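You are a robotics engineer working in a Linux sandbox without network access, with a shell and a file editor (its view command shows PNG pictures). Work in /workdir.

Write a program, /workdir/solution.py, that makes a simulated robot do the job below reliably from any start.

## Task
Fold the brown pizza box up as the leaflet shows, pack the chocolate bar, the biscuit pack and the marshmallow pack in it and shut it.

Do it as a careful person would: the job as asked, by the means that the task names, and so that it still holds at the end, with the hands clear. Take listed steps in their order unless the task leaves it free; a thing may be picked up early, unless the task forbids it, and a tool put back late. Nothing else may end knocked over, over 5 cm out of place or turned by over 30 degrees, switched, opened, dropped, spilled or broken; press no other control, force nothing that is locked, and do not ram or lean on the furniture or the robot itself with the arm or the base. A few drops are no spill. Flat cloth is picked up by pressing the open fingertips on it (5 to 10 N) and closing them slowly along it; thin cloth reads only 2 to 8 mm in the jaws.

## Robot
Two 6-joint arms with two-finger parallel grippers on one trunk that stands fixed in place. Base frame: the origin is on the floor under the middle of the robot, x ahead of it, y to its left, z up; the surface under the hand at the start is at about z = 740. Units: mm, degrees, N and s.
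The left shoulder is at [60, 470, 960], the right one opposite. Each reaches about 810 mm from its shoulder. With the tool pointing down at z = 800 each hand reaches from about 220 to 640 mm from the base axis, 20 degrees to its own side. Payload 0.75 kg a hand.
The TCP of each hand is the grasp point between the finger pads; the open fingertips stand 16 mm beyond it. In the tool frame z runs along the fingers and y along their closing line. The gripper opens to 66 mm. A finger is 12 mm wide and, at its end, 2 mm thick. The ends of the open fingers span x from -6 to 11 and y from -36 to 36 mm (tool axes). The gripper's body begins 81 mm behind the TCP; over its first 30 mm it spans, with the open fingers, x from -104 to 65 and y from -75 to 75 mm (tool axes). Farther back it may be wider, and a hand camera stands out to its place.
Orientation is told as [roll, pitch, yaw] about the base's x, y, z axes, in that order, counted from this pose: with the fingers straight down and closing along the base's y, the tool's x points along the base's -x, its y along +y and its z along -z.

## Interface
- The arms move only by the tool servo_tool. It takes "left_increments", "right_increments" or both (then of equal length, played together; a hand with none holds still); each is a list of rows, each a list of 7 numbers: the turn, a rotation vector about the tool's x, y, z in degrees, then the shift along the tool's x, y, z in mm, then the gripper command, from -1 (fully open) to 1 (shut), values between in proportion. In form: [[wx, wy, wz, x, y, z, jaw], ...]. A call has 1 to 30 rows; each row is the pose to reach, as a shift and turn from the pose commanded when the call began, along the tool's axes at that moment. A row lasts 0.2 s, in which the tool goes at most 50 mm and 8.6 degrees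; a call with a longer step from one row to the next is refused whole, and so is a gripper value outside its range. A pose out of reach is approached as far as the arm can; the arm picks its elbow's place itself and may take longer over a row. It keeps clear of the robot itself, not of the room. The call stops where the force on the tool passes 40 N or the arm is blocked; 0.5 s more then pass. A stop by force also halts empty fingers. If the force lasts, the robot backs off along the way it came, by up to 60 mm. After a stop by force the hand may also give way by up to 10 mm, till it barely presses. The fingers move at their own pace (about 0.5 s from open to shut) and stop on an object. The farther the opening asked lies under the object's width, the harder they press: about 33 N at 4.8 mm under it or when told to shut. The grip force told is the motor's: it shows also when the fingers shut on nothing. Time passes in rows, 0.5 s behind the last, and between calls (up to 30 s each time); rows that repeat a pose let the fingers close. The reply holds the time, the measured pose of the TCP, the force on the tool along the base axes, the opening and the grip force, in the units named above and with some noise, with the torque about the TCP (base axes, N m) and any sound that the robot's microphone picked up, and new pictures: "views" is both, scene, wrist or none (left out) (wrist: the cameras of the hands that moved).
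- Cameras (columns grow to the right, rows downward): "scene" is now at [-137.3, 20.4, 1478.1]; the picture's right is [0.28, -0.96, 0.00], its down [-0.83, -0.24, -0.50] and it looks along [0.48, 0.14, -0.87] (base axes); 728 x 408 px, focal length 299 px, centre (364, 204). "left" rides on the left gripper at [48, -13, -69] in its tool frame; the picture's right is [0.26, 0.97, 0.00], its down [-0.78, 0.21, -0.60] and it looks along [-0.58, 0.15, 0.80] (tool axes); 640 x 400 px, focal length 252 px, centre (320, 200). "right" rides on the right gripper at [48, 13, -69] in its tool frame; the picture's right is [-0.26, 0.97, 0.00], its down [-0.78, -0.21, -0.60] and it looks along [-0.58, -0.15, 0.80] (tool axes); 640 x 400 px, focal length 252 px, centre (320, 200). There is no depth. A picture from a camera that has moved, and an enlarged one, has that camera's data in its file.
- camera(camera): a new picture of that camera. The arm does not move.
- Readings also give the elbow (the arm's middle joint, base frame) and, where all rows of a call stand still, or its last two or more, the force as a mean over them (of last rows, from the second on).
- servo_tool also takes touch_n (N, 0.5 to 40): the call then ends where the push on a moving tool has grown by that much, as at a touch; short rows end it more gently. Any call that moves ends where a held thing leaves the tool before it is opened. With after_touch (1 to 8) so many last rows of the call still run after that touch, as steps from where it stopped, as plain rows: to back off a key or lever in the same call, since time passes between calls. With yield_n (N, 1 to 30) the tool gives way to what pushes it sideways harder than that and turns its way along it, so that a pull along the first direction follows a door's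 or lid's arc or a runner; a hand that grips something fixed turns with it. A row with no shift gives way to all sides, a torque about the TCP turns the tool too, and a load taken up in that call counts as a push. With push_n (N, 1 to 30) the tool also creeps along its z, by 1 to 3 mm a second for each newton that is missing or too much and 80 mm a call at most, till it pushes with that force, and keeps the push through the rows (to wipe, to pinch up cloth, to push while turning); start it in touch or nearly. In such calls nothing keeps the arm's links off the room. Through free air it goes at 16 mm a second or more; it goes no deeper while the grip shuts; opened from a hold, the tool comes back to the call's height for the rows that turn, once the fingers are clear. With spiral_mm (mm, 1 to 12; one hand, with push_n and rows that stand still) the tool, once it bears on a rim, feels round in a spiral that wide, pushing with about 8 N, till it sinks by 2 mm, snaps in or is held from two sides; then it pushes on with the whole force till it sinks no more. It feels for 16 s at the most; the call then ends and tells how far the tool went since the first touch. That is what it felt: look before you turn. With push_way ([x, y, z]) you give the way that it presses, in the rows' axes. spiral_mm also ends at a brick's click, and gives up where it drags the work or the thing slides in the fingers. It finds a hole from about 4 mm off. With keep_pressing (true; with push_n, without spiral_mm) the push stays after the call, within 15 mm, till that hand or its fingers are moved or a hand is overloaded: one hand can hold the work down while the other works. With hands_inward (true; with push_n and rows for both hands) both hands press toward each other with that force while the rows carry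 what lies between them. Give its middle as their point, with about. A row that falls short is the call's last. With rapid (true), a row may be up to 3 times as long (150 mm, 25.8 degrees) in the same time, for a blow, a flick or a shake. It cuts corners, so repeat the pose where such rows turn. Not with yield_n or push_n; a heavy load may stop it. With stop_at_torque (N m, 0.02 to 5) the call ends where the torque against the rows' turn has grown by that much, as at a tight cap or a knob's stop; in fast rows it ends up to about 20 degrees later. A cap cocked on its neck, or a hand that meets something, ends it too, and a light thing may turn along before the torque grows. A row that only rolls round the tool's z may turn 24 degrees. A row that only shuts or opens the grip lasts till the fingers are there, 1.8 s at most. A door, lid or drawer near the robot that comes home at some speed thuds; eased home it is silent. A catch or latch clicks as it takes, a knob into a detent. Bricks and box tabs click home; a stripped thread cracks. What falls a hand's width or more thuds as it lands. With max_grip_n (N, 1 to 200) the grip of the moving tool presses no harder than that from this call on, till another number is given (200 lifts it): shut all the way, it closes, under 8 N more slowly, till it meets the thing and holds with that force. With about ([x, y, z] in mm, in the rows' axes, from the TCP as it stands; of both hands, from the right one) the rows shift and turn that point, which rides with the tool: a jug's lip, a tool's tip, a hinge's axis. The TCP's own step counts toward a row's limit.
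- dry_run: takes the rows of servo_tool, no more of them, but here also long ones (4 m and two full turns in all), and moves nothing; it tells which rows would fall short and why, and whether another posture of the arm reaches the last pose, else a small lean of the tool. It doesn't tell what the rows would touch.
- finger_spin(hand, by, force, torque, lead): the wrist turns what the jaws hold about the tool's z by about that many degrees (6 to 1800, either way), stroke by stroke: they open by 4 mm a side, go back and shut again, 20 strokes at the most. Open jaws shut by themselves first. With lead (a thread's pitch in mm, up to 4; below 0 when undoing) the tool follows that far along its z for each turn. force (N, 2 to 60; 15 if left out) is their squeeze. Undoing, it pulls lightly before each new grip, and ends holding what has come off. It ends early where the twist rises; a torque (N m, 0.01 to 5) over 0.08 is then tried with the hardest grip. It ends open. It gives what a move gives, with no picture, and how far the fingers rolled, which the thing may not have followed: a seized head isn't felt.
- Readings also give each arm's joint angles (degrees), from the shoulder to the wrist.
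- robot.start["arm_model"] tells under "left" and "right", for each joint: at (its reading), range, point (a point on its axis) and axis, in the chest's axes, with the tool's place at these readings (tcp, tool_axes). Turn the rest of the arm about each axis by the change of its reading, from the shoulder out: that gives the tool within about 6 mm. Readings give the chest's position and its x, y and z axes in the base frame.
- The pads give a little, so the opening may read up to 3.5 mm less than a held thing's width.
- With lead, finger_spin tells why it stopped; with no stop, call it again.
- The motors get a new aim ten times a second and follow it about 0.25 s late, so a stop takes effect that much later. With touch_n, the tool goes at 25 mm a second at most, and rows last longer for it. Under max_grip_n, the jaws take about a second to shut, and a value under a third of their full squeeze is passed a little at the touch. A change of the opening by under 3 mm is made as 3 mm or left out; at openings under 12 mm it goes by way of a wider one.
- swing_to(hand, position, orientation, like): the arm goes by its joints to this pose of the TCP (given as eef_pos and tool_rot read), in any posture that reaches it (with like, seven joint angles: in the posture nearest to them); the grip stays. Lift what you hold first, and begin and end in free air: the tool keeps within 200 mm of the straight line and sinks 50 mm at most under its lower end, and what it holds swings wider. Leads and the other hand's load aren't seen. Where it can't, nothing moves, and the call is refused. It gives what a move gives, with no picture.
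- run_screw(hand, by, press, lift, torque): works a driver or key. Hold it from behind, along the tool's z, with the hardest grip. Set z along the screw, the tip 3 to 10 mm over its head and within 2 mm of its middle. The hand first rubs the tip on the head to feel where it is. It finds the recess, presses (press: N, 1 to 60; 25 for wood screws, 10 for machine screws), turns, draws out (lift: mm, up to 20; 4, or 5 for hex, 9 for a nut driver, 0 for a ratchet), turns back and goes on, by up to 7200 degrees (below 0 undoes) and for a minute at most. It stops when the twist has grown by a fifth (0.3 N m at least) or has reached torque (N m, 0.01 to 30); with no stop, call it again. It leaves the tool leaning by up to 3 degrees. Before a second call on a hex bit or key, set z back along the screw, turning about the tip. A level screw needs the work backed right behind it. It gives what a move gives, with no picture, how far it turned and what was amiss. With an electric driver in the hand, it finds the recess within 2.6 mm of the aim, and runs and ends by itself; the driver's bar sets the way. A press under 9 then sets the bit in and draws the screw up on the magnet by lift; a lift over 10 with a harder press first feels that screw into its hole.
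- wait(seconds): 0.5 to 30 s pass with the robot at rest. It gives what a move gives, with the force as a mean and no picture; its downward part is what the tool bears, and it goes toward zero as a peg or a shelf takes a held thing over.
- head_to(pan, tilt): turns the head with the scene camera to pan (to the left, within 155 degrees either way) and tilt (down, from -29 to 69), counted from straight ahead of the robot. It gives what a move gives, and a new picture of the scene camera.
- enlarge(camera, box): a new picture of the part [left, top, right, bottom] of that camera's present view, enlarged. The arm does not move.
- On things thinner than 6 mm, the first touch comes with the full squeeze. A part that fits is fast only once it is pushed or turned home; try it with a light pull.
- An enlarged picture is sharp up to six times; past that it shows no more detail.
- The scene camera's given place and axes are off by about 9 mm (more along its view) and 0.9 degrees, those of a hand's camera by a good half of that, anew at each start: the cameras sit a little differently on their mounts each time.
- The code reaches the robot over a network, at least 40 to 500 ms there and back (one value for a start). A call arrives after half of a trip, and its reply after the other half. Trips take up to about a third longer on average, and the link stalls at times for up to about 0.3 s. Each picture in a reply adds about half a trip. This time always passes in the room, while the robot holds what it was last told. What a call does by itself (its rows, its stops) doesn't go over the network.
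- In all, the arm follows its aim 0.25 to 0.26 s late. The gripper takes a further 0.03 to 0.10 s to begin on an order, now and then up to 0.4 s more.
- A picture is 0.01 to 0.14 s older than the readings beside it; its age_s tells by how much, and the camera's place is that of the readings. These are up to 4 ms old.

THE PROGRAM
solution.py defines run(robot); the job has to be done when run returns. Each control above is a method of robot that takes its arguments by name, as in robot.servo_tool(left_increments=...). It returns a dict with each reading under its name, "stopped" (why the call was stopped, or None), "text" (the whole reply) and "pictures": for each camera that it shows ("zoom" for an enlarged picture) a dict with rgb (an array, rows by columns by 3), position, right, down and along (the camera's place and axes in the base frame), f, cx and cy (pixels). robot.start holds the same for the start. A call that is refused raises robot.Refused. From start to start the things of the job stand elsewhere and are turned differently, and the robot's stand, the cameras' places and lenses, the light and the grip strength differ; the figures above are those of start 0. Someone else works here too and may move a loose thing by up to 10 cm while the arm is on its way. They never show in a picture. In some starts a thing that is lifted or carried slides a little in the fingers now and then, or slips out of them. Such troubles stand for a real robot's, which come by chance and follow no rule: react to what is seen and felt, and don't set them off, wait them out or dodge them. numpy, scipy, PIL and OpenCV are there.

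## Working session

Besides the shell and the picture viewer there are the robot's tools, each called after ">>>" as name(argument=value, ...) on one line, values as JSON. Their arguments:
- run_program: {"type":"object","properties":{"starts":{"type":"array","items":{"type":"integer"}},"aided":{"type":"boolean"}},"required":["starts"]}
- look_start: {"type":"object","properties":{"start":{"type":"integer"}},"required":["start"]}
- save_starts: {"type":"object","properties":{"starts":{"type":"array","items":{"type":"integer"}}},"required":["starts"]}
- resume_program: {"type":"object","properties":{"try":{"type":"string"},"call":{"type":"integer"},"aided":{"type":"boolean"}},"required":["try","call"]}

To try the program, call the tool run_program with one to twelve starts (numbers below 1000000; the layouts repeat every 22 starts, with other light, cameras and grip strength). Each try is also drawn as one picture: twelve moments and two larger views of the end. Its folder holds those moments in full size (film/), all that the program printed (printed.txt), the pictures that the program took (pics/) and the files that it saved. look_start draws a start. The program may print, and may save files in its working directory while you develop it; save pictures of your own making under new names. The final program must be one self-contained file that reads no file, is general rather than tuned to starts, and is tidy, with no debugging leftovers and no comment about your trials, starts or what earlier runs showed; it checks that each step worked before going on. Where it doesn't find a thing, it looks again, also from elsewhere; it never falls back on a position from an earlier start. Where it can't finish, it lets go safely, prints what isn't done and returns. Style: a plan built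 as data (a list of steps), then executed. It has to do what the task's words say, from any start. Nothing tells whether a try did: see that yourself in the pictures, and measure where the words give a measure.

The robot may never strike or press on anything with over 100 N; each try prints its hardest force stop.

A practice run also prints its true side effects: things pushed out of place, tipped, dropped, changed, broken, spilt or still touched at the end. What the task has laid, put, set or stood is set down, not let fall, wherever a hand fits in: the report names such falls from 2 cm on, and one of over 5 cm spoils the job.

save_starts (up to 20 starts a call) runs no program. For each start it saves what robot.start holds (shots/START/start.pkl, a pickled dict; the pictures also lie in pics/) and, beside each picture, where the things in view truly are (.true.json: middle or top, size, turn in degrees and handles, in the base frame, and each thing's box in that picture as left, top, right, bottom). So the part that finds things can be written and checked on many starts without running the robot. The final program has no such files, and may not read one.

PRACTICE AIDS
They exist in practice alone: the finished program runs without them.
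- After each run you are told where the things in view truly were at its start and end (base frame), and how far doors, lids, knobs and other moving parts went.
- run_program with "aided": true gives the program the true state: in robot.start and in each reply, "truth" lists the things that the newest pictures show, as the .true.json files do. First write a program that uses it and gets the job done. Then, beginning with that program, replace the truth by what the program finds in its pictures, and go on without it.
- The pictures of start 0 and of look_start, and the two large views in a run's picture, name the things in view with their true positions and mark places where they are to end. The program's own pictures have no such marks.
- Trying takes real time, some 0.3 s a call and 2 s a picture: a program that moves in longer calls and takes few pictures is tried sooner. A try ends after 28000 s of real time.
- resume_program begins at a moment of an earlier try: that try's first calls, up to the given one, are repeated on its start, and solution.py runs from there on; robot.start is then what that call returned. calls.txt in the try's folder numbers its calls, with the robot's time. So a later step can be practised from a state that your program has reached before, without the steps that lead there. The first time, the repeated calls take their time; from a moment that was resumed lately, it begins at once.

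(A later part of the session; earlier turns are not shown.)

```bash
cd /workdir; ls; wc -l src/*.py
```

```text
L
S
__pycache__
build.py
dev
mk.sh
pics
runs
shots
solution.py
src
start0
tmp
   49 src/a_head.py
   65 src/b_arm.py
  104 src/c_card.py
  353 src/d_eye.py
  138 src/e_move.py
  969 src/f_job.py
   53 src/g_plan.py
 1731 total
```

```bash
cd /workdir; cat src/a_head.py src/b_arm.py
```

```text
"""Folds a pizza box from its flat blank, packs three packs in it and shuts it.

Lengths are in mm, angles in degrees, forces in N. The box frame has its origin on the table under the
middle of the box's floor, Y toward the lid, X toward the box's right side and Z up.
"""
import re
from itertools import product

import cv2
import numpy as np
from scipy.spatial.transform import Rotation

TABLE = 740.
HANDS = ('left', 'right')
X, Y, Z = np.eye(3)


class Failed(Exception):
    """A step could not be done."""


class Stopped(Failed):
    """A move ended early."""


def unit(v):
    return np.asarray(v, float) / np.linalg.norm(v)


def turn(vector):
    """The rotation matrix of a rotation vector."""
    return cv2.Rodrigues(np.radians(np.asarray(vector, float)))[0]


def turn_of(R):
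    return np.degrees(Rotation.from_matrix(R).as_rotvec())


def frame(z, y):
    """Tool axes with the fingers along z, closing as nearly along y as that allows."""
    z = unit(z)
    y = unit(y - z * (y @ z))
    return np.c_[np.cross(y, z), y, z]


def wrap(angle):
    return (angle + 180) % 360 - 180


# ---------------------------------------------------------------------------------------------- arms

SHOULDER = {'left': np.array([60., 470, 960]), 'right': np.array([60., -470, 960])}
PLATE = 170., 880.                                      # front edge and top of the plate that bears the arms
UPPER_ARM, FOREARM, HAND = 305.9, 300., 199.8
DOWN = np.diag([-1., 1, -1])
FLANGE = np.array([[0., 0, 1], [0, 1, 0], [-1, 0, 0]])
STIFFNESS = np.array([3.2, 7., 4.6, 1.1, 1.9, .6])      # N m per degree
PLAY = np.array([.13, .71, .37, .12, .16, .15])         # how far friction keeps each joint behind its aim
TIP_X, TIP_Z = 3.7, 16.5                                # middle of a fingertip's edge in the tool frame


def joints_of(hand, p, R):
    """Joint angles of the elbow-up posture."""
    W = p - HAND * R[:, 2] - SHOULDER[hand]
    D = min(np.linalg.norm(W), UPPER_ARM + FOREARM - 1)
    rise = np.arctan2(W[2], np.hypot(*W[:2])) + np.arccos((UPPER_ARM ** 2 + D * D - FOREARM ** 2) / (2 * UPPER_ARM * D))
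    bend = np.arccos((D * D - UPPER_ARM ** 2 - FOREARM ** 2) / (2 * UPPER_ARM * FOREARM))
    q = np.degrees([np.arctan2(W[1], W[0]), -rise, bend])
    Q = (turn(Z * q[0]) @ turn(Y * (q[1] + q[2]))).T @ R @ FLANGE.T
    wrist = [np.arctan2(Q[1, 0], -Q[2, 0]), np.arccos(np.clip(Q[0, 0], -1, 1)), np.arctan2(Q[0, 1], Q[0, 2])]
    return np.r_[q, np.degrees(wrist)]


def chain(hand, q):
    """The tool's place and axes, and a point and the axis of each joint."""
    p, R, points, axes = SHOULDER[hand], np.eye(3), [], []
    for angle, axis, length in zip(q, (Z, Y, Y, X, Y, X), (0, UPPER_ARM, FOREARM, 0, 0, HAND)):
        R = R @ turn(axis * angle)
        points.append(p)
        axes.append(R @ axis)
        p = p + length * R[:, 0]
    return p, R @ FLANGE, np.array(points), np.array(axes)


def block(low, high):
    return np.array([[x, y, z] for x in (low[0], high[0]) for y in (low[1], high[1]) for z in (low[2], high[2])], float)


def gripper_blocks(lens):
    return [block((-32, -75, -115), (28, 75, -81)), block((-32, -30, -230), (32, 30, -115)),
            block((-108, -24, -150), (-30, 24, -98)), block((30, lens - 12, -100), (66, lens + 12, -62))]


PLATE_HULL = block((0, -600, PLATE[1] - 10), (PLATE[0], 600, PLATE[1]))
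BLOCKS = {'left': gripper_blocks(-13), 'right': gripper_blocks(13)}
GRIPPER = {hand: np.vstack(BLOCKS[hand]) for hand in HANDS}
SKIN = {hand: np.vstack([(part[:, None] + part).reshape(-1, 3) / 2 for part in BLOCKS[hand]]) for hand in HANDS}


def arm_hulls(hand, q, width):
    """The arm as convex pieces, each given by its corners (base frame)."""
    p, R, points, _ = chain(hand, q)
    parts = [np.vstack([block((-2, s * width / 2, 17), (9.5, s * (width / 2 + 1), 17)),
                        block((-26, s * width / 2, -81), (35, s * (width / 2 + 28), -45))]) for s in (-1, 1)]
    link = block((-38,) * 3, (38,) * 3)
    return ([part @ R.T + p for part in parts + BLOCKS[hand]]
            + [np.vstack([link + points[k], link + points[k + 1]]) for k in (1, 2)])


def read_pose(reply, hand):
    return (np.array(reply[hand + '_eef_pos'], float),
            Rotation.from_euler('xyz', reply[hand + '_tool_rot'], degrees=True).as_matrix() @ DOWN)
```

```bash
cd /workdir; sed -n 1,480p src/f_job.py
```

```text
# ---------------------------------------------------------------------------------------- the handwork

HOME = {'left': np.array([300., 380, 1000]), 'right': np.array([300., -400, 1050])}
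OTHER = {'left': 'right', 'right': 'left'}
REST = np.zeros(3)
STATION = np.array([418., -44, 182])                    # where both arms reach all of the box: x, y, yaw
HEAD = (0, 55), (18, 52), (-15, 60)                     # pan and tilt from which the head looks, in turn
GRASP = 11.                                             # how deep a panel is pinched
BITE = 13.                                              # how far below its top a pack is gripped
PRIED = 18.                                             # the angle at which a panel stays after it has been pried up
STRADDLE = 35.                                          # the opening with which the fingers span the flap's crease
# The way of the flap into the box: the lid's slope, the flap's angle and the fingertip's place on it; rows to get there.
TUCK = [((66.5, 80, 27), 12), ((68, 92, 27), 14), ((69.5, 103, 27), 16), ((74, 103, 26), 10),
        ((77, 103, 25), 5), ((80, 103, 25), 5), ((83, 103, 24), 5)]


def strain(hand, p, R):
    """How awkward a pose is for an arm: under 1 where it is well within reach."""
    q = joints_of(hand, p, R)
    reach = np.linalg.norm(p - HAND * R[:, 2] - SHOULDER[hand])
    body = GRIPPER[hand] @ R.T + p
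    plate = np.minimum(PLATE[0] - body[:, 0], PLATE[1] - body[:, 2]).max()
    return max((reach - 520) / 65, (q[1] + 40) / 27, (abs(q[3]) - 90) / 60, (abs(q[5]) - 110) / 45, (abs(q[4] - 70) - 25) / 28,
               1.5 + plate / 20, 1.5 + (TABLE - body[:, 2].min()) / 20)


def apart(points, hand, goal):
    """How far some points keep from the body of a gripper."""
    points = (points - goal.p) @ goal.R
    return min(np.maximum(part[0] - points, points - part[-1]).max(1).min() for part in BLOCKS[hand])


def body(hand, goal):
    return SKIN[hand] @ goal.R.T + goal.p


def low_corner(R):
    """The place on a fingertip's edge that comes down first, along the tool's x."""
    return 2.5 - 8.5 * np.clip(8 * R[2, 0], -1, 1)


def standoff(R, finger, normal, depth):
    """How far the low corner of a pad is from an upright panel that this finger touches, reaching so deep."""
    corners = np.array([[x + flare * h - low_corner(R), finger * thick * (2 + .4 * h), -h]
                        for x, flare in ((-6, -.3), (11, .3)) for thick in (0, 1) for h in (0, -depth / R[2, 2])])
    return -(corners @ R.T @ normal).min()


class Crease:
    """A level crease in the box frame: a point of it, the way its flat panel lies, the panel's length,
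    and how far from upright a tool that pinches the panel has room to roll."""

    def __init__(self, name, point, out, length, most_roll=40):
        self.name, self.point, self.out, self.length = name, np.array([*point, CARD / 2]), out, length
        self.axis, self.most_roll = np.cross(out, Z), most_roll

    def turned(self, angle):
        return turn(self.axis * angle)

    def spot(self, angle, radius, outside=0.):
        """A point that turns with the panel, that far from the crease and that far off its middle plane."""
        return self.point + self.turned(angle) @ (radius * self.out - outside * Z)


class Job:
    def __init__(self, robot):
        self.eye = Eye()
        self.arms = Arms(robot, self.eye)
        self.overview = self.view = None

    # ----- poses in the box frame

    def at(self, point, R, finger=0., width=None, push=None, free=False):
        """The goal that puts a fingertip at a point; finger is its place along the closing line."""
        origin, B = self.eye.box()
        return Goal(origin + B @ (point - R @ [low_corner(R), finger, TIP_Z]), B @ R, width,
                    None if push is None else B @ push, free)

    def home(self, hand):
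        toward = unit((HOME[hand] - SHOULDER[hand]) * [1, 1, 0])
        return Goal(HOME[hand], frame(-Z, np.cross(Z, toward)), None, REST, free=True)

    def lifted(self, hand, height):
        goal = self.arms.goal[hand]
        return Goal(goal.p + Z * max(0, TABLE + height - goal.p[2]), push=REST)

    def relaxed(self, hand, opening):
        """The goal at which a hand stops pressing and opens by so much, without moving."""
        return Goal(*self.arms.pose(hand), min(OPEN, self.arms.width(hand) + opening), REST)

    # ----- looking

    def take_in(self, camera, picture, search=None, **options):
        """Fits the estimate to a picture; gives the share of the box's outline that matches."""
        if DEV.fake: return 1  # DEV
        DEV.keep(self, camera, picture, dict(options, search=search))  # DEV
        self.view = self.eye.see(camera, picture, self.arms.reply)
        if search:
            self.eye.search(self.view, *search)
        share = self.eye.update(self.view, **options)
        DEV.draw(self)  # DEV
        return share

    def turn_head(self, pan, tilt):
        reply = self.arms.call('head_to', pan=pan, tilt=tilt)
        self.overview = self.eye.see('scene', reply['pictures']['scene'], reply)

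    def zoom(self, points):
        """An enlarged picture from the head of the part of the room around these points."""
        view = self.overview
        uv = view.project(self.eye.camera(view), points)
        half = min(.49, ((np.ptp(uv, axis=0) / 2 + 10) / view.size).max()) * view.size
        middle = np.clip((uv.min(0) + uv.max(0)) / 2, half, view.size - half)
        return self.arms.call('enlarge', camera='scene', box=[int(v) for v in np.r_[middle - half, middle + half]])['pictures']['zoom']

    def look_from_head(self, names, shift):
        picture = self.zoom(np.vstack(self.eye.box_hulls()))
        return self.take_in('scene', picture, names and (names, shift), reaches=(24, 14, 8, 4, 3))

    def seek_box(self, turns, names, before, share=0.):
        """Seeks the box all over the table, if need be with the head turned otherwise, for a better fit than it has."""
        best = share, self.eye.state()
        for pan, tilt in HEAD:
            self.eye.restore(before)
            self.turn_head(pan, tilt)
            self.eye.find_box(self.overview, turns)
            share = self.look_from_head([*self.eye.limp, *names], 12)
            DEV.state(self, 'sought')  # DEV
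            if share > best[0]:
                best = share, self.eye.state()
            if best[0] > .45:
                return self.eye.restore(best[1])
        self.eye.restore(before)
        raise Failed('the box is not to be seen')

    def recheck(self, *names):
        """Follows the box, and the creases named, in a picture from the head; gives how far it has moved."""
        before, pose = self.eye.state(), self.eye.x[Eye.BOX]
        self.eye.loosen(6, 1.5)
        share = self.look_from_head(names, 24)
        if share < .6:
            self.seek_box(np.arange(-45, 46, 3), names, before, share)
        return np.linalg.norm((self.eye.x[Eye.BOX] - pose) * [1, 1, 3])

    def glance(self, hand):
        """Follows the box in a picture from the head, and in the one that the last move brought from this hand."""
        picture = self.arms.reply['pictures'][hand]
        if self.recheck() > 25:
            raise Failed('the box has moved')
        before = self.eye.state()
        self.eye.slacken(hand)
        pose = self.arms.pose(hand)[0]  # DEV
        if self.take_in(hand, picture) < .6:
            DEV.log('poor hand fit', round(self.eye.share, 2))  # DEV
            self.eye.restore(before)
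        if np.linalg.norm(self.arms.pose(hand)[0] - pose) > 2: DEV.log('hand off', hand, self.eye.box()[1].T @ (self.arms.pose(hand)[0] - pose), round(self.eye.share, 2))  # DEV

    def gauge(self, name, low=40, high=130):
        """The angle of a standing panel, by its cut edge in the last picture; where that does not show, the estimate."""
        if DEV.fake: return self.eye.angle(name)  # DEV
        angle = self.eye.flutes(self.view, name, np.arange(low, high, 1.))
        DEV.log('gauge', name, angle and round(angle, 1), round(self.eye.ripple.max(), 2), round(self.eye.angle(name), 1), DEV.true(name))  # DEV
        if angle is not None:
            self.eye.expect(name, angle, 3)
        return self.eye.angle(name)

    # ----- getting ready

    def survey(self):
        """Finds the flat blank."""
        self.arms.move({hand: [self.lifted(hand, 260), self.home(hand), Goal(width=OPEN)] for hand in HANDS})
        if DEV.fake: return self.turn_head(0, 55), self.eye.forget(Eye.BOX, DEV.fake, [1, 1, 1])  # DEV
        self.eye.x[Eye.BOX] = STATION
        self.turn_head(*HEAD[0])
        self.eye.balance(self.overview, [PLATE_HULL], GREY)
        self.seek_box(np.arange(-180, 180, 3), [], self.eye.state())
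        self.eye.balance(self.view, self.eye.box_hulls(), BROWN)

    def calibrate(self):
        """Each hand looks at the flat blank in several postures, which tells where it truly is."""
        (origin, B), before, views = self.eye.box(), self.eye.state(), []
        for veer, lean, roll, height in ((0, 30, 0, 130), (40, 35, -30, 110), (-40, 35, 30, 110), (0, 25, 70, 90), (0, 25, -70, 90)):
            paths = {}
            for hand, spot in (('left', -130 * Y), ('right', 190 * Y)):
                spot = np.maximum(origin + B @ spot, [STATION[0], -np.inf, 0])
                toward = turn(Z * veer) @ unit((spot - SHOULDER[hand]) * [1, 1, 0])
                R = turn(np.cross(toward, Z) * lean) @ frame(-Z, np.cross(Z, toward)) @ turn(Z * roll)
                sight = R @ [-.3, 0, 1]
                paths[hand] = [Goal(spot + sight * height / sight[2] * [.5, .5, 1], R, OPEN, free=True), Goal()]
            reply = self.arms.move(paths, views='wrist')
            if DEV.fake: continue  # DEV
            for hand in HANDS: DEV.keep(self, hand, reply['pictures'][hand], {})  # DEV
            views += [self.eye.see(hand, reply['pictures'][hand], reply) for hand in HANDS]
        self.clear(*HANDS, height=200)
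        if DEV.fake: return  # DEV
        shares = self.eye.calibrate(views)
        DEV.log('calibrated', np.int32(100 * shares.T).tolist(), *[self.eye.offsets(hand) for hand in HANDS])  # DEV
        if np.sort(shares, 0)[1].min() < .5 or self.recheck() > 5:
            self.eye.restore(before)
            raise Failed("the hands' pictures do not agree with the head's")

    # ----- holding and pinching

    def tool(self, lean, toward, closing):
        """Tool axes (box frame): fingers leaning from straight down toward a level direction."""
        return frame(turn(np.cross(toward, Z) * lean) @ -Z, closing)

    def cost(self, hand, goals):
        """Under 1 if all these goals are within reach and clear of everything."""
        return max(max(strain(hand, goal.p, goal.R), 1.5 - self.room(hand, goal) / 16, .5) for goal in goals)

    def room(self, hand, goal):
        """How far the body of the gripper keeps from the card and from the other gripper."""
        (origin, B), other = self.eye.box(), self.arms.goal[OTHER[hand]]
        card = place(panel_frames(self.eye.x[Eye.ANGLES]), EDGE_PANEL, EDGE_POINT) @ B.T + origin
        return min(apart(card, hand, goal), apart(body(OTHER[hand], other), hand, goal) - 15,
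                   apart(body(hand, goal), OTHER[hand], other) - 15)

    def go_over(self, hand, goal, height=150, check=False, **options):
        """Brings a hand through free air to a goal and trims it there; with check, sees that the box is still in place."""
        last = self.arms.goal[hand]
        if np.linalg.norm((goal.p - last.p)[:2]) < 15 and np.linalg.norm(turn_of(goal.R @ last.R.T)) < 10:
            height = 0
        above = Goal(goal.p + Z * max(0, TABLE + height - goal.p[2]), goal.R, goal.width, REST, free=True)
        routes = [[self.lifted(hand, height), Goal(above.p + back * unit(HOME[hand] - above.p), goal.R, goal.width, REST, free=True), above]
                  for back in (0, 80, 160)]
        route = max(routes, key=lambda route: min(8, *[self.room(hand, row) for row in self.arms.rows(hand, route, 30, 12)[1:]]))
        self.arms.move({hand: route + [goal, Goal()]}, **options)
        self.arms.trim(hand)
        if check and self.recheck() > 25:
            raise Failed('the box has moved')

    def bear_down(self, hand, goal, force, start=2):
        """Sets a hand down and makes it press with that force."""
        near = [Goal(goal.p + start * Z, goal.R, goal.width, REST)] if start else []
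        self.arms.move({hand: near + [Goal(goal.p, goal.R, goal.width, -force * Z), Goal(), Goal()]}, speed=6)
        self.press(hand, force)

    def press(self, hand, force):
        for _ in range(4):
            lack = force - self.arms.force(hand)[2]
            if abs(lack) < 2.5 or DEV.fake: break  # DEV
            if abs(lack) < 2.5:
                break
            self.arms.move({hand: [Goal(push=self.arms.goal[hand].push - np.clip(1.3 * lack, -8, 9) * Z), Goal(), Goal()]})

    def hold(self, hand, point, toward, force=20., later=lambda goal: goal, width=OPEN):
        """Presses the box on the table with both open fingertips; later tells where a goal is yet to be taken."""
        tools = [turn(Z * veer * toward[1]) @ self.tool(lean, toward, s * np.cross(Z, toward))
                 for lean in (15, 22, 30, 38, 45) for s in (1, -1) for veer in (0, 25)]
        R = min(tools, key=lambda R: self.cost(hand, [self.at(point, R), later(self.at(point, R))])
                + (GRIPPER[hand] @ R.T @ toward).max() / 100 + (1 + R[2, 2]) + abs(R[0, 2]) / 4)
        self.go_over(hand, self.at(point + 15 * Z, R, width=width), check=True)
        self.bear_down(hand, self.at(point, R), force)
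        DEV.hand(self, hand, f'hold {R[:, 2] * 10}')  # DEV

    def clear(self, *hands, height=170):
        self.arms.move({hand: [self.relaxed(hand, 0), self.lifted(hand, height), self.home(hand), Goal()] for hand in hands})
        for hand in hands:
            self.arms.trim(hand)

    def withdraw(self):
        """Lets go of whatever is held or pressed, and takes both hands clear."""
        arms = self.arms
        for hand in HANDS:
            arms.take_over(hand, min(OPEN, arms.width(hand)))
            p, R = arms.pose(hand)
            if p[2] < TABLE + 220:
                wide = Goal(p + 6 * Z, width=OPEN if arms.width(hand) > .8 else None)
                arms.attempt({hand: [Goal(), self.relaxed(hand, 16), Goal(), wide, Goal(), Goal(), Goal(p - 30 * R[:, 2] + 40 * Z)]}, speed=14)
        arms.attempt({hand: [self.lifted(hand, 200), self.home(hand), Goal(width=OPEN)] for hand in HANDS})
        for hand in HANDS:
            arms.trim(hand)

    def drag(self, slack):
        """Slides the box to the station, unless it is that near, with the fingertips pressed on its floor and its flat lid."""
        arms, spots = self.arms, {'left': (np.array([0, 5 if self.eye.angle('right front ear') > 45 else -70, CARD]), Y, OPEN)}
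        if self.eye.angle('back') < 15:
            winged = self.eye.angle('left wing') > 45
            spots['right'] = np.array([0 if winged else -25, 215, CARD]), -Y, 24 if winged else OPEN

        def way():
            off = STATION - self.eye.x[Eye.BOX]
            return np.r_[off[:2], wrap(off[2]) * (len(spots) - 1)]

        def along(goal, share=1.):
            origin, T = self.eye.box()[0], turn(Z * share * way()[2])
            return Goal(origin + share * way() * [1, 1, 0] + T @ (goal.p - origin), T @ goal.R)

        def sliding(hand, share, first):
            """A fingertip that is pushed away from its shoulder digs in, so it is pressed less."""
            goal = along(arms.goal[hand], share)
            ahead = (goal.p - arms.goal[hand].p) / max(6, np.linalg.norm(goal.p - arms.goal[hand].p))
            push = pressing[hand] + 4 * ahead + 5 * max(0, ahead @ unit(goal.p - SHOULDER[hand])) * Z
            return Goal(goal.p, goal.R if first else None, push=push)
        for _ in range(4):
            if (abs(way()) < slack).all():
                return
            for hand, (point, toward, width) in spots.items():
                self.hold(hand, point, toward, 11, along, width)
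            pressing = {hand: arms.goal[hand].push for hand in spots}
            for stroke in range(5):
                shares = np.linspace(0, 1, 3 + int(np.linalg.norm(way() * [1, 1, 4]) / 7))[1:]
                moved = arms.attempt({hand: [sliding(hand, share, stroke == 0) for share in shares] + [Goal()] for hand in spots})
                self.eye.forget(Eye.BOX, self.eye.x[Eye.BOX] + way() * (.8 if len(shares) > 5 else .4), [4, 4, 2])
                if DEV.fake: self.eye.x[Eye.BOX] += way()  # DEV
                self.recheck()
                DEV.log('dragged', way(), *[np.int32(arms.force(hand)) for hand in spots], *[arms.goal[hand].p - arms.pose(hand)[0] for hand in spots])  # DEV
                if not moved or (abs(way()) < (5, 6, 1.5)).all():
                    break
                for hand in spots:                      # a hand that sticks is pressed less
                    lag = np.linalg.norm(arms.goal[hand].p - arms.pose(hand)[0])
                    pressing[hand] = pressing[hand] + Z * (lag > 12) * np.clip(arms.force(hand)[2] - 7, 0, 4)
            self.clear(*spots)
            self.recheck()
            DEV.state(self, 'dragged')  # DEV
        raise Failed('the box could not be brought within reach')

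    def outer(self, crease, base, point, roll, width, command=None, push=None):
        """The goal that puts the finger on the outer side of a crease at a point, the tool rolled about it."""
        return self.at(point, crease.turned(roll) @ base, np.sign(base[:, 1] @ crease.out) * width / 2, command, push)

    def inner(self, crease, base, point, roll, width, command=None, push=None):
        return self.outer(crease, base, point, roll, -width, command, push)

    def seat(self, hand, crease, base, pin):
        """Sets the open fingers down astride a flat panel, the inner one pinning the card and the outer one
        just clear of the table; gives the roll at which that is so."""
        arms, roll, idle = self.arms, -3.3, self.arms.torque(hand)
        self.bear_down(hand, self.inner(crease, base, pin, roll, OPEN), 20)
        while roll < 2:
            B = self.eye.box()[1]
            closing = B.T @ arms.pose(hand)[1][:, 1]
            drop = -OPEN * closing[2] * np.sign(closing @ crease.out)
            if drop < 2.6 and (idle - arms.torque(hand)) @ B @ crease.axis > .02 * max(8, arms.force(hand)[2]):
                break
            roll += max(.5, drop - 3)
            arms.move({hand: [self.inner(crease, base, pin, roll, OPEN), Goal()]})
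        self.press(hand, 21)
        return roll

    def pry(self, hand, crease, base, inset):
        """Bends a flat panel up with one hand: one fingertip pins the card, the other lifts the panel's edge,
        with pauses in which the crease gives. Tells for how much of the stroke, up to 1, the edge was held."""
        arms, pin, width = self.arms, crease.point - inset * crease.out + CARD / 2 * Z, crease.length + inset

        def goal(roll, command=None, push=None):
            return self.inner(crease, base, pin, roll, np.interp(roll, (20, 38), (width - 2, width - 5)), command, push)
        self.go_over(hand, self.inner(crease, base, pin + 25 * Z, 0, OPEN, OPEN), views='wrist')
        self.glance(hand)
        roll = self.seat(hand, crease, base, pin)
        DEV.hand(self, hand, f'seat {roll:.1f} {arms.goal[hand].push[2]:.0f}', crease.name)  # DEV
        arms.move({hand: [goal(roll, width - 18), Goal(), Goal(), Goal()]}, max_grip_n=13.5)
        stages = [roll + np.r_[-.8, -1.5, np.arange(-1.5, 7, .8)], *np.split(np.linspace(roll + 7.5, 21, 15), 3), np.r_[22.5:39:2, 38.5, 38.5]]
        push, held = arms.goal[hand].push, 0
        for rolls in stages:
            moved = arms.attempt({hand: [goal(roll, push=push * np.interp(roll, (21, 33), (1, .65))) for roll in rolls]})
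            DEV.hand(self, hand, 'stage', crease.name)  # DEV
            if DEV.fake: arms.reply[hand + '_grasp_force'] = 9  # DEV
            if not moved or arms.grip(hand) < 2:
                break
            held += 1
            push = push + Z * (np.clip(arms.force(hand)[2] - 27, 0, 12) - (held == 1) * np.clip(19 - arms.force(hand)[2], 0, 6))
        roll, width = rolls[-1], min(OPEN, arms.width(hand) + 4)
        arms.move({hand: [Goal(push=.4 * arms.goal[hand].push), self.relaxed(hand, 4), Goal(), self.inner(crease, base, pin + 25 * Z, roll, width),
                          self.inner(crease, base, pin + 25 * Z, roll - 8, OPEN, OPEN), self.inner(crease, base, pin + 25 * Z, 0, OPEN), Goal()]},
                  spin=5, views='wrist')
        arms.trim(hand)
        DEV.hand(self, hand, 'rolled', crease.name)  # DEV
        if held > 1:
            self.eye.expect(crease.name, min(30, self.eye.angle(crease.name) + (15 if held == len(stages) else 9)), 7)
        return held / len(stages)

    def pinch(self, hand, crease, base, rest):
        """Closes the jaws on a panel that stands open at an angle, rising with its edge; tells whether they hold it."""
        first, path, opening = crease.length * np.sin(np.radians(rest)) - min(5, rest / 5), [], None
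        for angle in np.linspace(rest, 90, 12):
            overlap = np.interp(angle, (55, 88), (first, GRASP))
            width = overlap / np.tan(np.radians(angle)) + CARD / np.sin(np.radians(angle))
            tip = crease.spot(angle, crease.length, CARD / 2) - overlap * Z
            path.append(self.outer(crease, base, tip, 0, width, opening, REST))
            opening = width - 3 if width > 9 else 0     # a row late, as the jaws answer sooner than the arm
        self.arms.move({hand: path[:1] + [Goal()] + path + [Goal(width=0), Goal()]}, speed=8, max_grip_n=200)
        DEV.hand(self, hand, 'pinched', crease.name)  # DEV
        return self.holds_card(hand)

    def holds_card(self, hand, most=9):
        return .8 < self.arms.width(hand) < most

    def take(self, hand, crease, base, inset=9.5, strokes=1):
        """Gets the edge of a panel between the fingers, upright; one that lies flat is first bent up by so many strokes."""
        rest = min(90, self.eye.angle(crease.name))
        for _ in range(4):
            if rest > 35:
                self.go_over(hand, self.at(crease.spot(rest, crease.length) + 25 * Z, base, width=OPEN), views='wrist')
            else:
                rest, done = PRIED, 0
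                for _ in range(strokes + 2):
                    held = self.pry(hand, crease, base, inset)
                    done += 1 if held == 1 or done >= 1 else .34 * (held > .3)
                    if done >= strokes:
                        break
            self.glance(hand)
            DEV.state(self, 'pried')  # DEV
            if self.pinch(hand, crease, base, rest):
                return self.eye.expect(crease.name, 50, 10)
            self.arms.move({hand: [self.relaxed(hand, 20), Goal(), self.lifted(hand, 100)]})
            rest, strokes = PRIED, 1
            self.eye.expect(crease.name, rest, 10)
        raise Failed(f'the {crease.name} could not be lifted')

    def bend(self, hand, crease, base, start, end, **options):
        """Turns a pinched panel about its crease; far over, the tool stops rolling and the panel tilts in the jaws."""
        path = []
        for angle in np.linspace(start, end, int(abs(end - start) / 5) + 2):
            roll = min(angle - 90, crease.most_roll)
            tilt = np.radians(angle - 90 - roll)
            width = GRASP * np.sin(tilt) + CARD * np.cos(tilt)
            push = np.interp(angle, (90, 130, 160), (5, 9, 24) if end > start else (3, 4, 8))
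            path.append(self.outer(crease, base, crease.spot(angle, crease.length - GRASP, CARD / 2), roll, width, push=-push * Z))
        self.arms.move({hand: path + [Goal(), Goal()]}, **options)
        DEV.look(self, hand)  # DEV
        DEV.hand(self, hand, f'bent {end}', crease.name)  # DEV
        if not self.holds_card(hand, 16):
            raise Failed(f'the {crease.name} has slipped from the fingers')

    def press_fold(self, hand, crease, base, fold):
        """Presses a panel that lies far over until the height of the outer fingertip shows that angle, and holds it."""
        arms, finger = self.arms, np.sign(base[:, 1] @ crease.out)
        for _ in range(6):
            (p, R), B = arms.pose(hand), self.eye.box()[1]
            tip = p + R @ [low_corner(B.T @ R), finger * arms.width(hand) / 2, TIP_Z]
            excess = tip[2] - TABLE - crease.spot(fold, crease.length - GRASP, CARD / 2)[2]
            DEV.look(self, hand)  # DEV
            DEV.hand(self, hand, f'excess {excess:.1f}', crease.name)  # DEV
            if excess < .7 or arms.force(hand)[2] > 30:
                break
            arms.move({hand: [Goal(push=arms.goal[hand].push - min(5, 1.5 * excess + 1) * Z), Goal(), Goal()]})
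        arms.move({hand: [Goal(push=.88 * arms.goal[hand].push)] + [Goal()] * 26})

    def choose_base(self, hand, crease, poses):
        """The lean of the tool along a crease that is best for some poses: (point, roll about the crease)."""
        along = np.cross(Z, crease.out)
        tools = [self.tool(lean, along, s * crease.out) for lean in range(-45, 46, 5) for s in (1, -1)]
        return min(tools, key=lambda R: .3 * (1 + R[2, 2]) + self.cost(
            hand, [self.at(point, crease.turned(roll) @ R) for point, roll in poses]))

    def stand(self, crease, anchor, fold, rest, ears=()):
        """Lifts a flat panel while the left hand holds the blank at a spot, and folds it so far that it stays upright."""
        hand = 'right'
        self.hold('left', np.array([*anchor, CARD]), Y)
        base = self.choose_base(hand, crease, [(crease.spot(roll, 25), roll) for roll in (0, 20, 29, 38)]
                                + [(crease.spot(fold, 35), crease.most_roll), (crease.spot(0, 25) + 130 * Z, 0)])
        DEV.log('base', base[:, 2], base[:, 0])  # DEV
        self.take(hand, crease, base, strokes=2 if ears else 1)
        self.clear('left')
        self.bend(hand, crease, base, 90, 130)
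        self.eye.expect(crease.name, 75, 12)
        for name in ears:                               # the flat walls bend them outward
            self.eye.expect(name, -43, 6)
        self.bend(hand, crease, base, 130, fold, max_grip_n=9)
        self.press_fold(hand, crease, base, fold)
        DEV.look(self, hand)  # DEV
        DEV.hand(self, hand, 'held', crease.name)  # DEV
        self.bend(hand, crease, base, fold, 125)
        self.bend(hand, crease, base, 125, rest, max_grip_n=200)
        self.arms.move({hand: [Goal(push=REST), Goal(width=30), Goal(width=OPEN), Goal(), self.lifted(hand, 110)]})
        self.eye.expect(crease.name, min(rest, 97), 3)
        self.clear(hand)
        self.recheck()
        if not -7 < self.gauge(crease.name) - min(rest, 97) < 12:
            raise Failed(f'the {crease.name} does not stay upright')

    def stand_side(self, side):
        sign = SIDES[side]
        self.stand(Crease(side + ' side', (91.5 * sign, 46 - 11 * sign), sign * X, 51.5), (0, -125), 162, 92,
                   (side + ' front ear', side + ' back ear'))

    def steady(self, hand, crease, toward, angle, depth=24., force=10.):
        """Pinches an upright panel and holds it at an angle, pressing it on the table; gives the goal for any angle."""
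```

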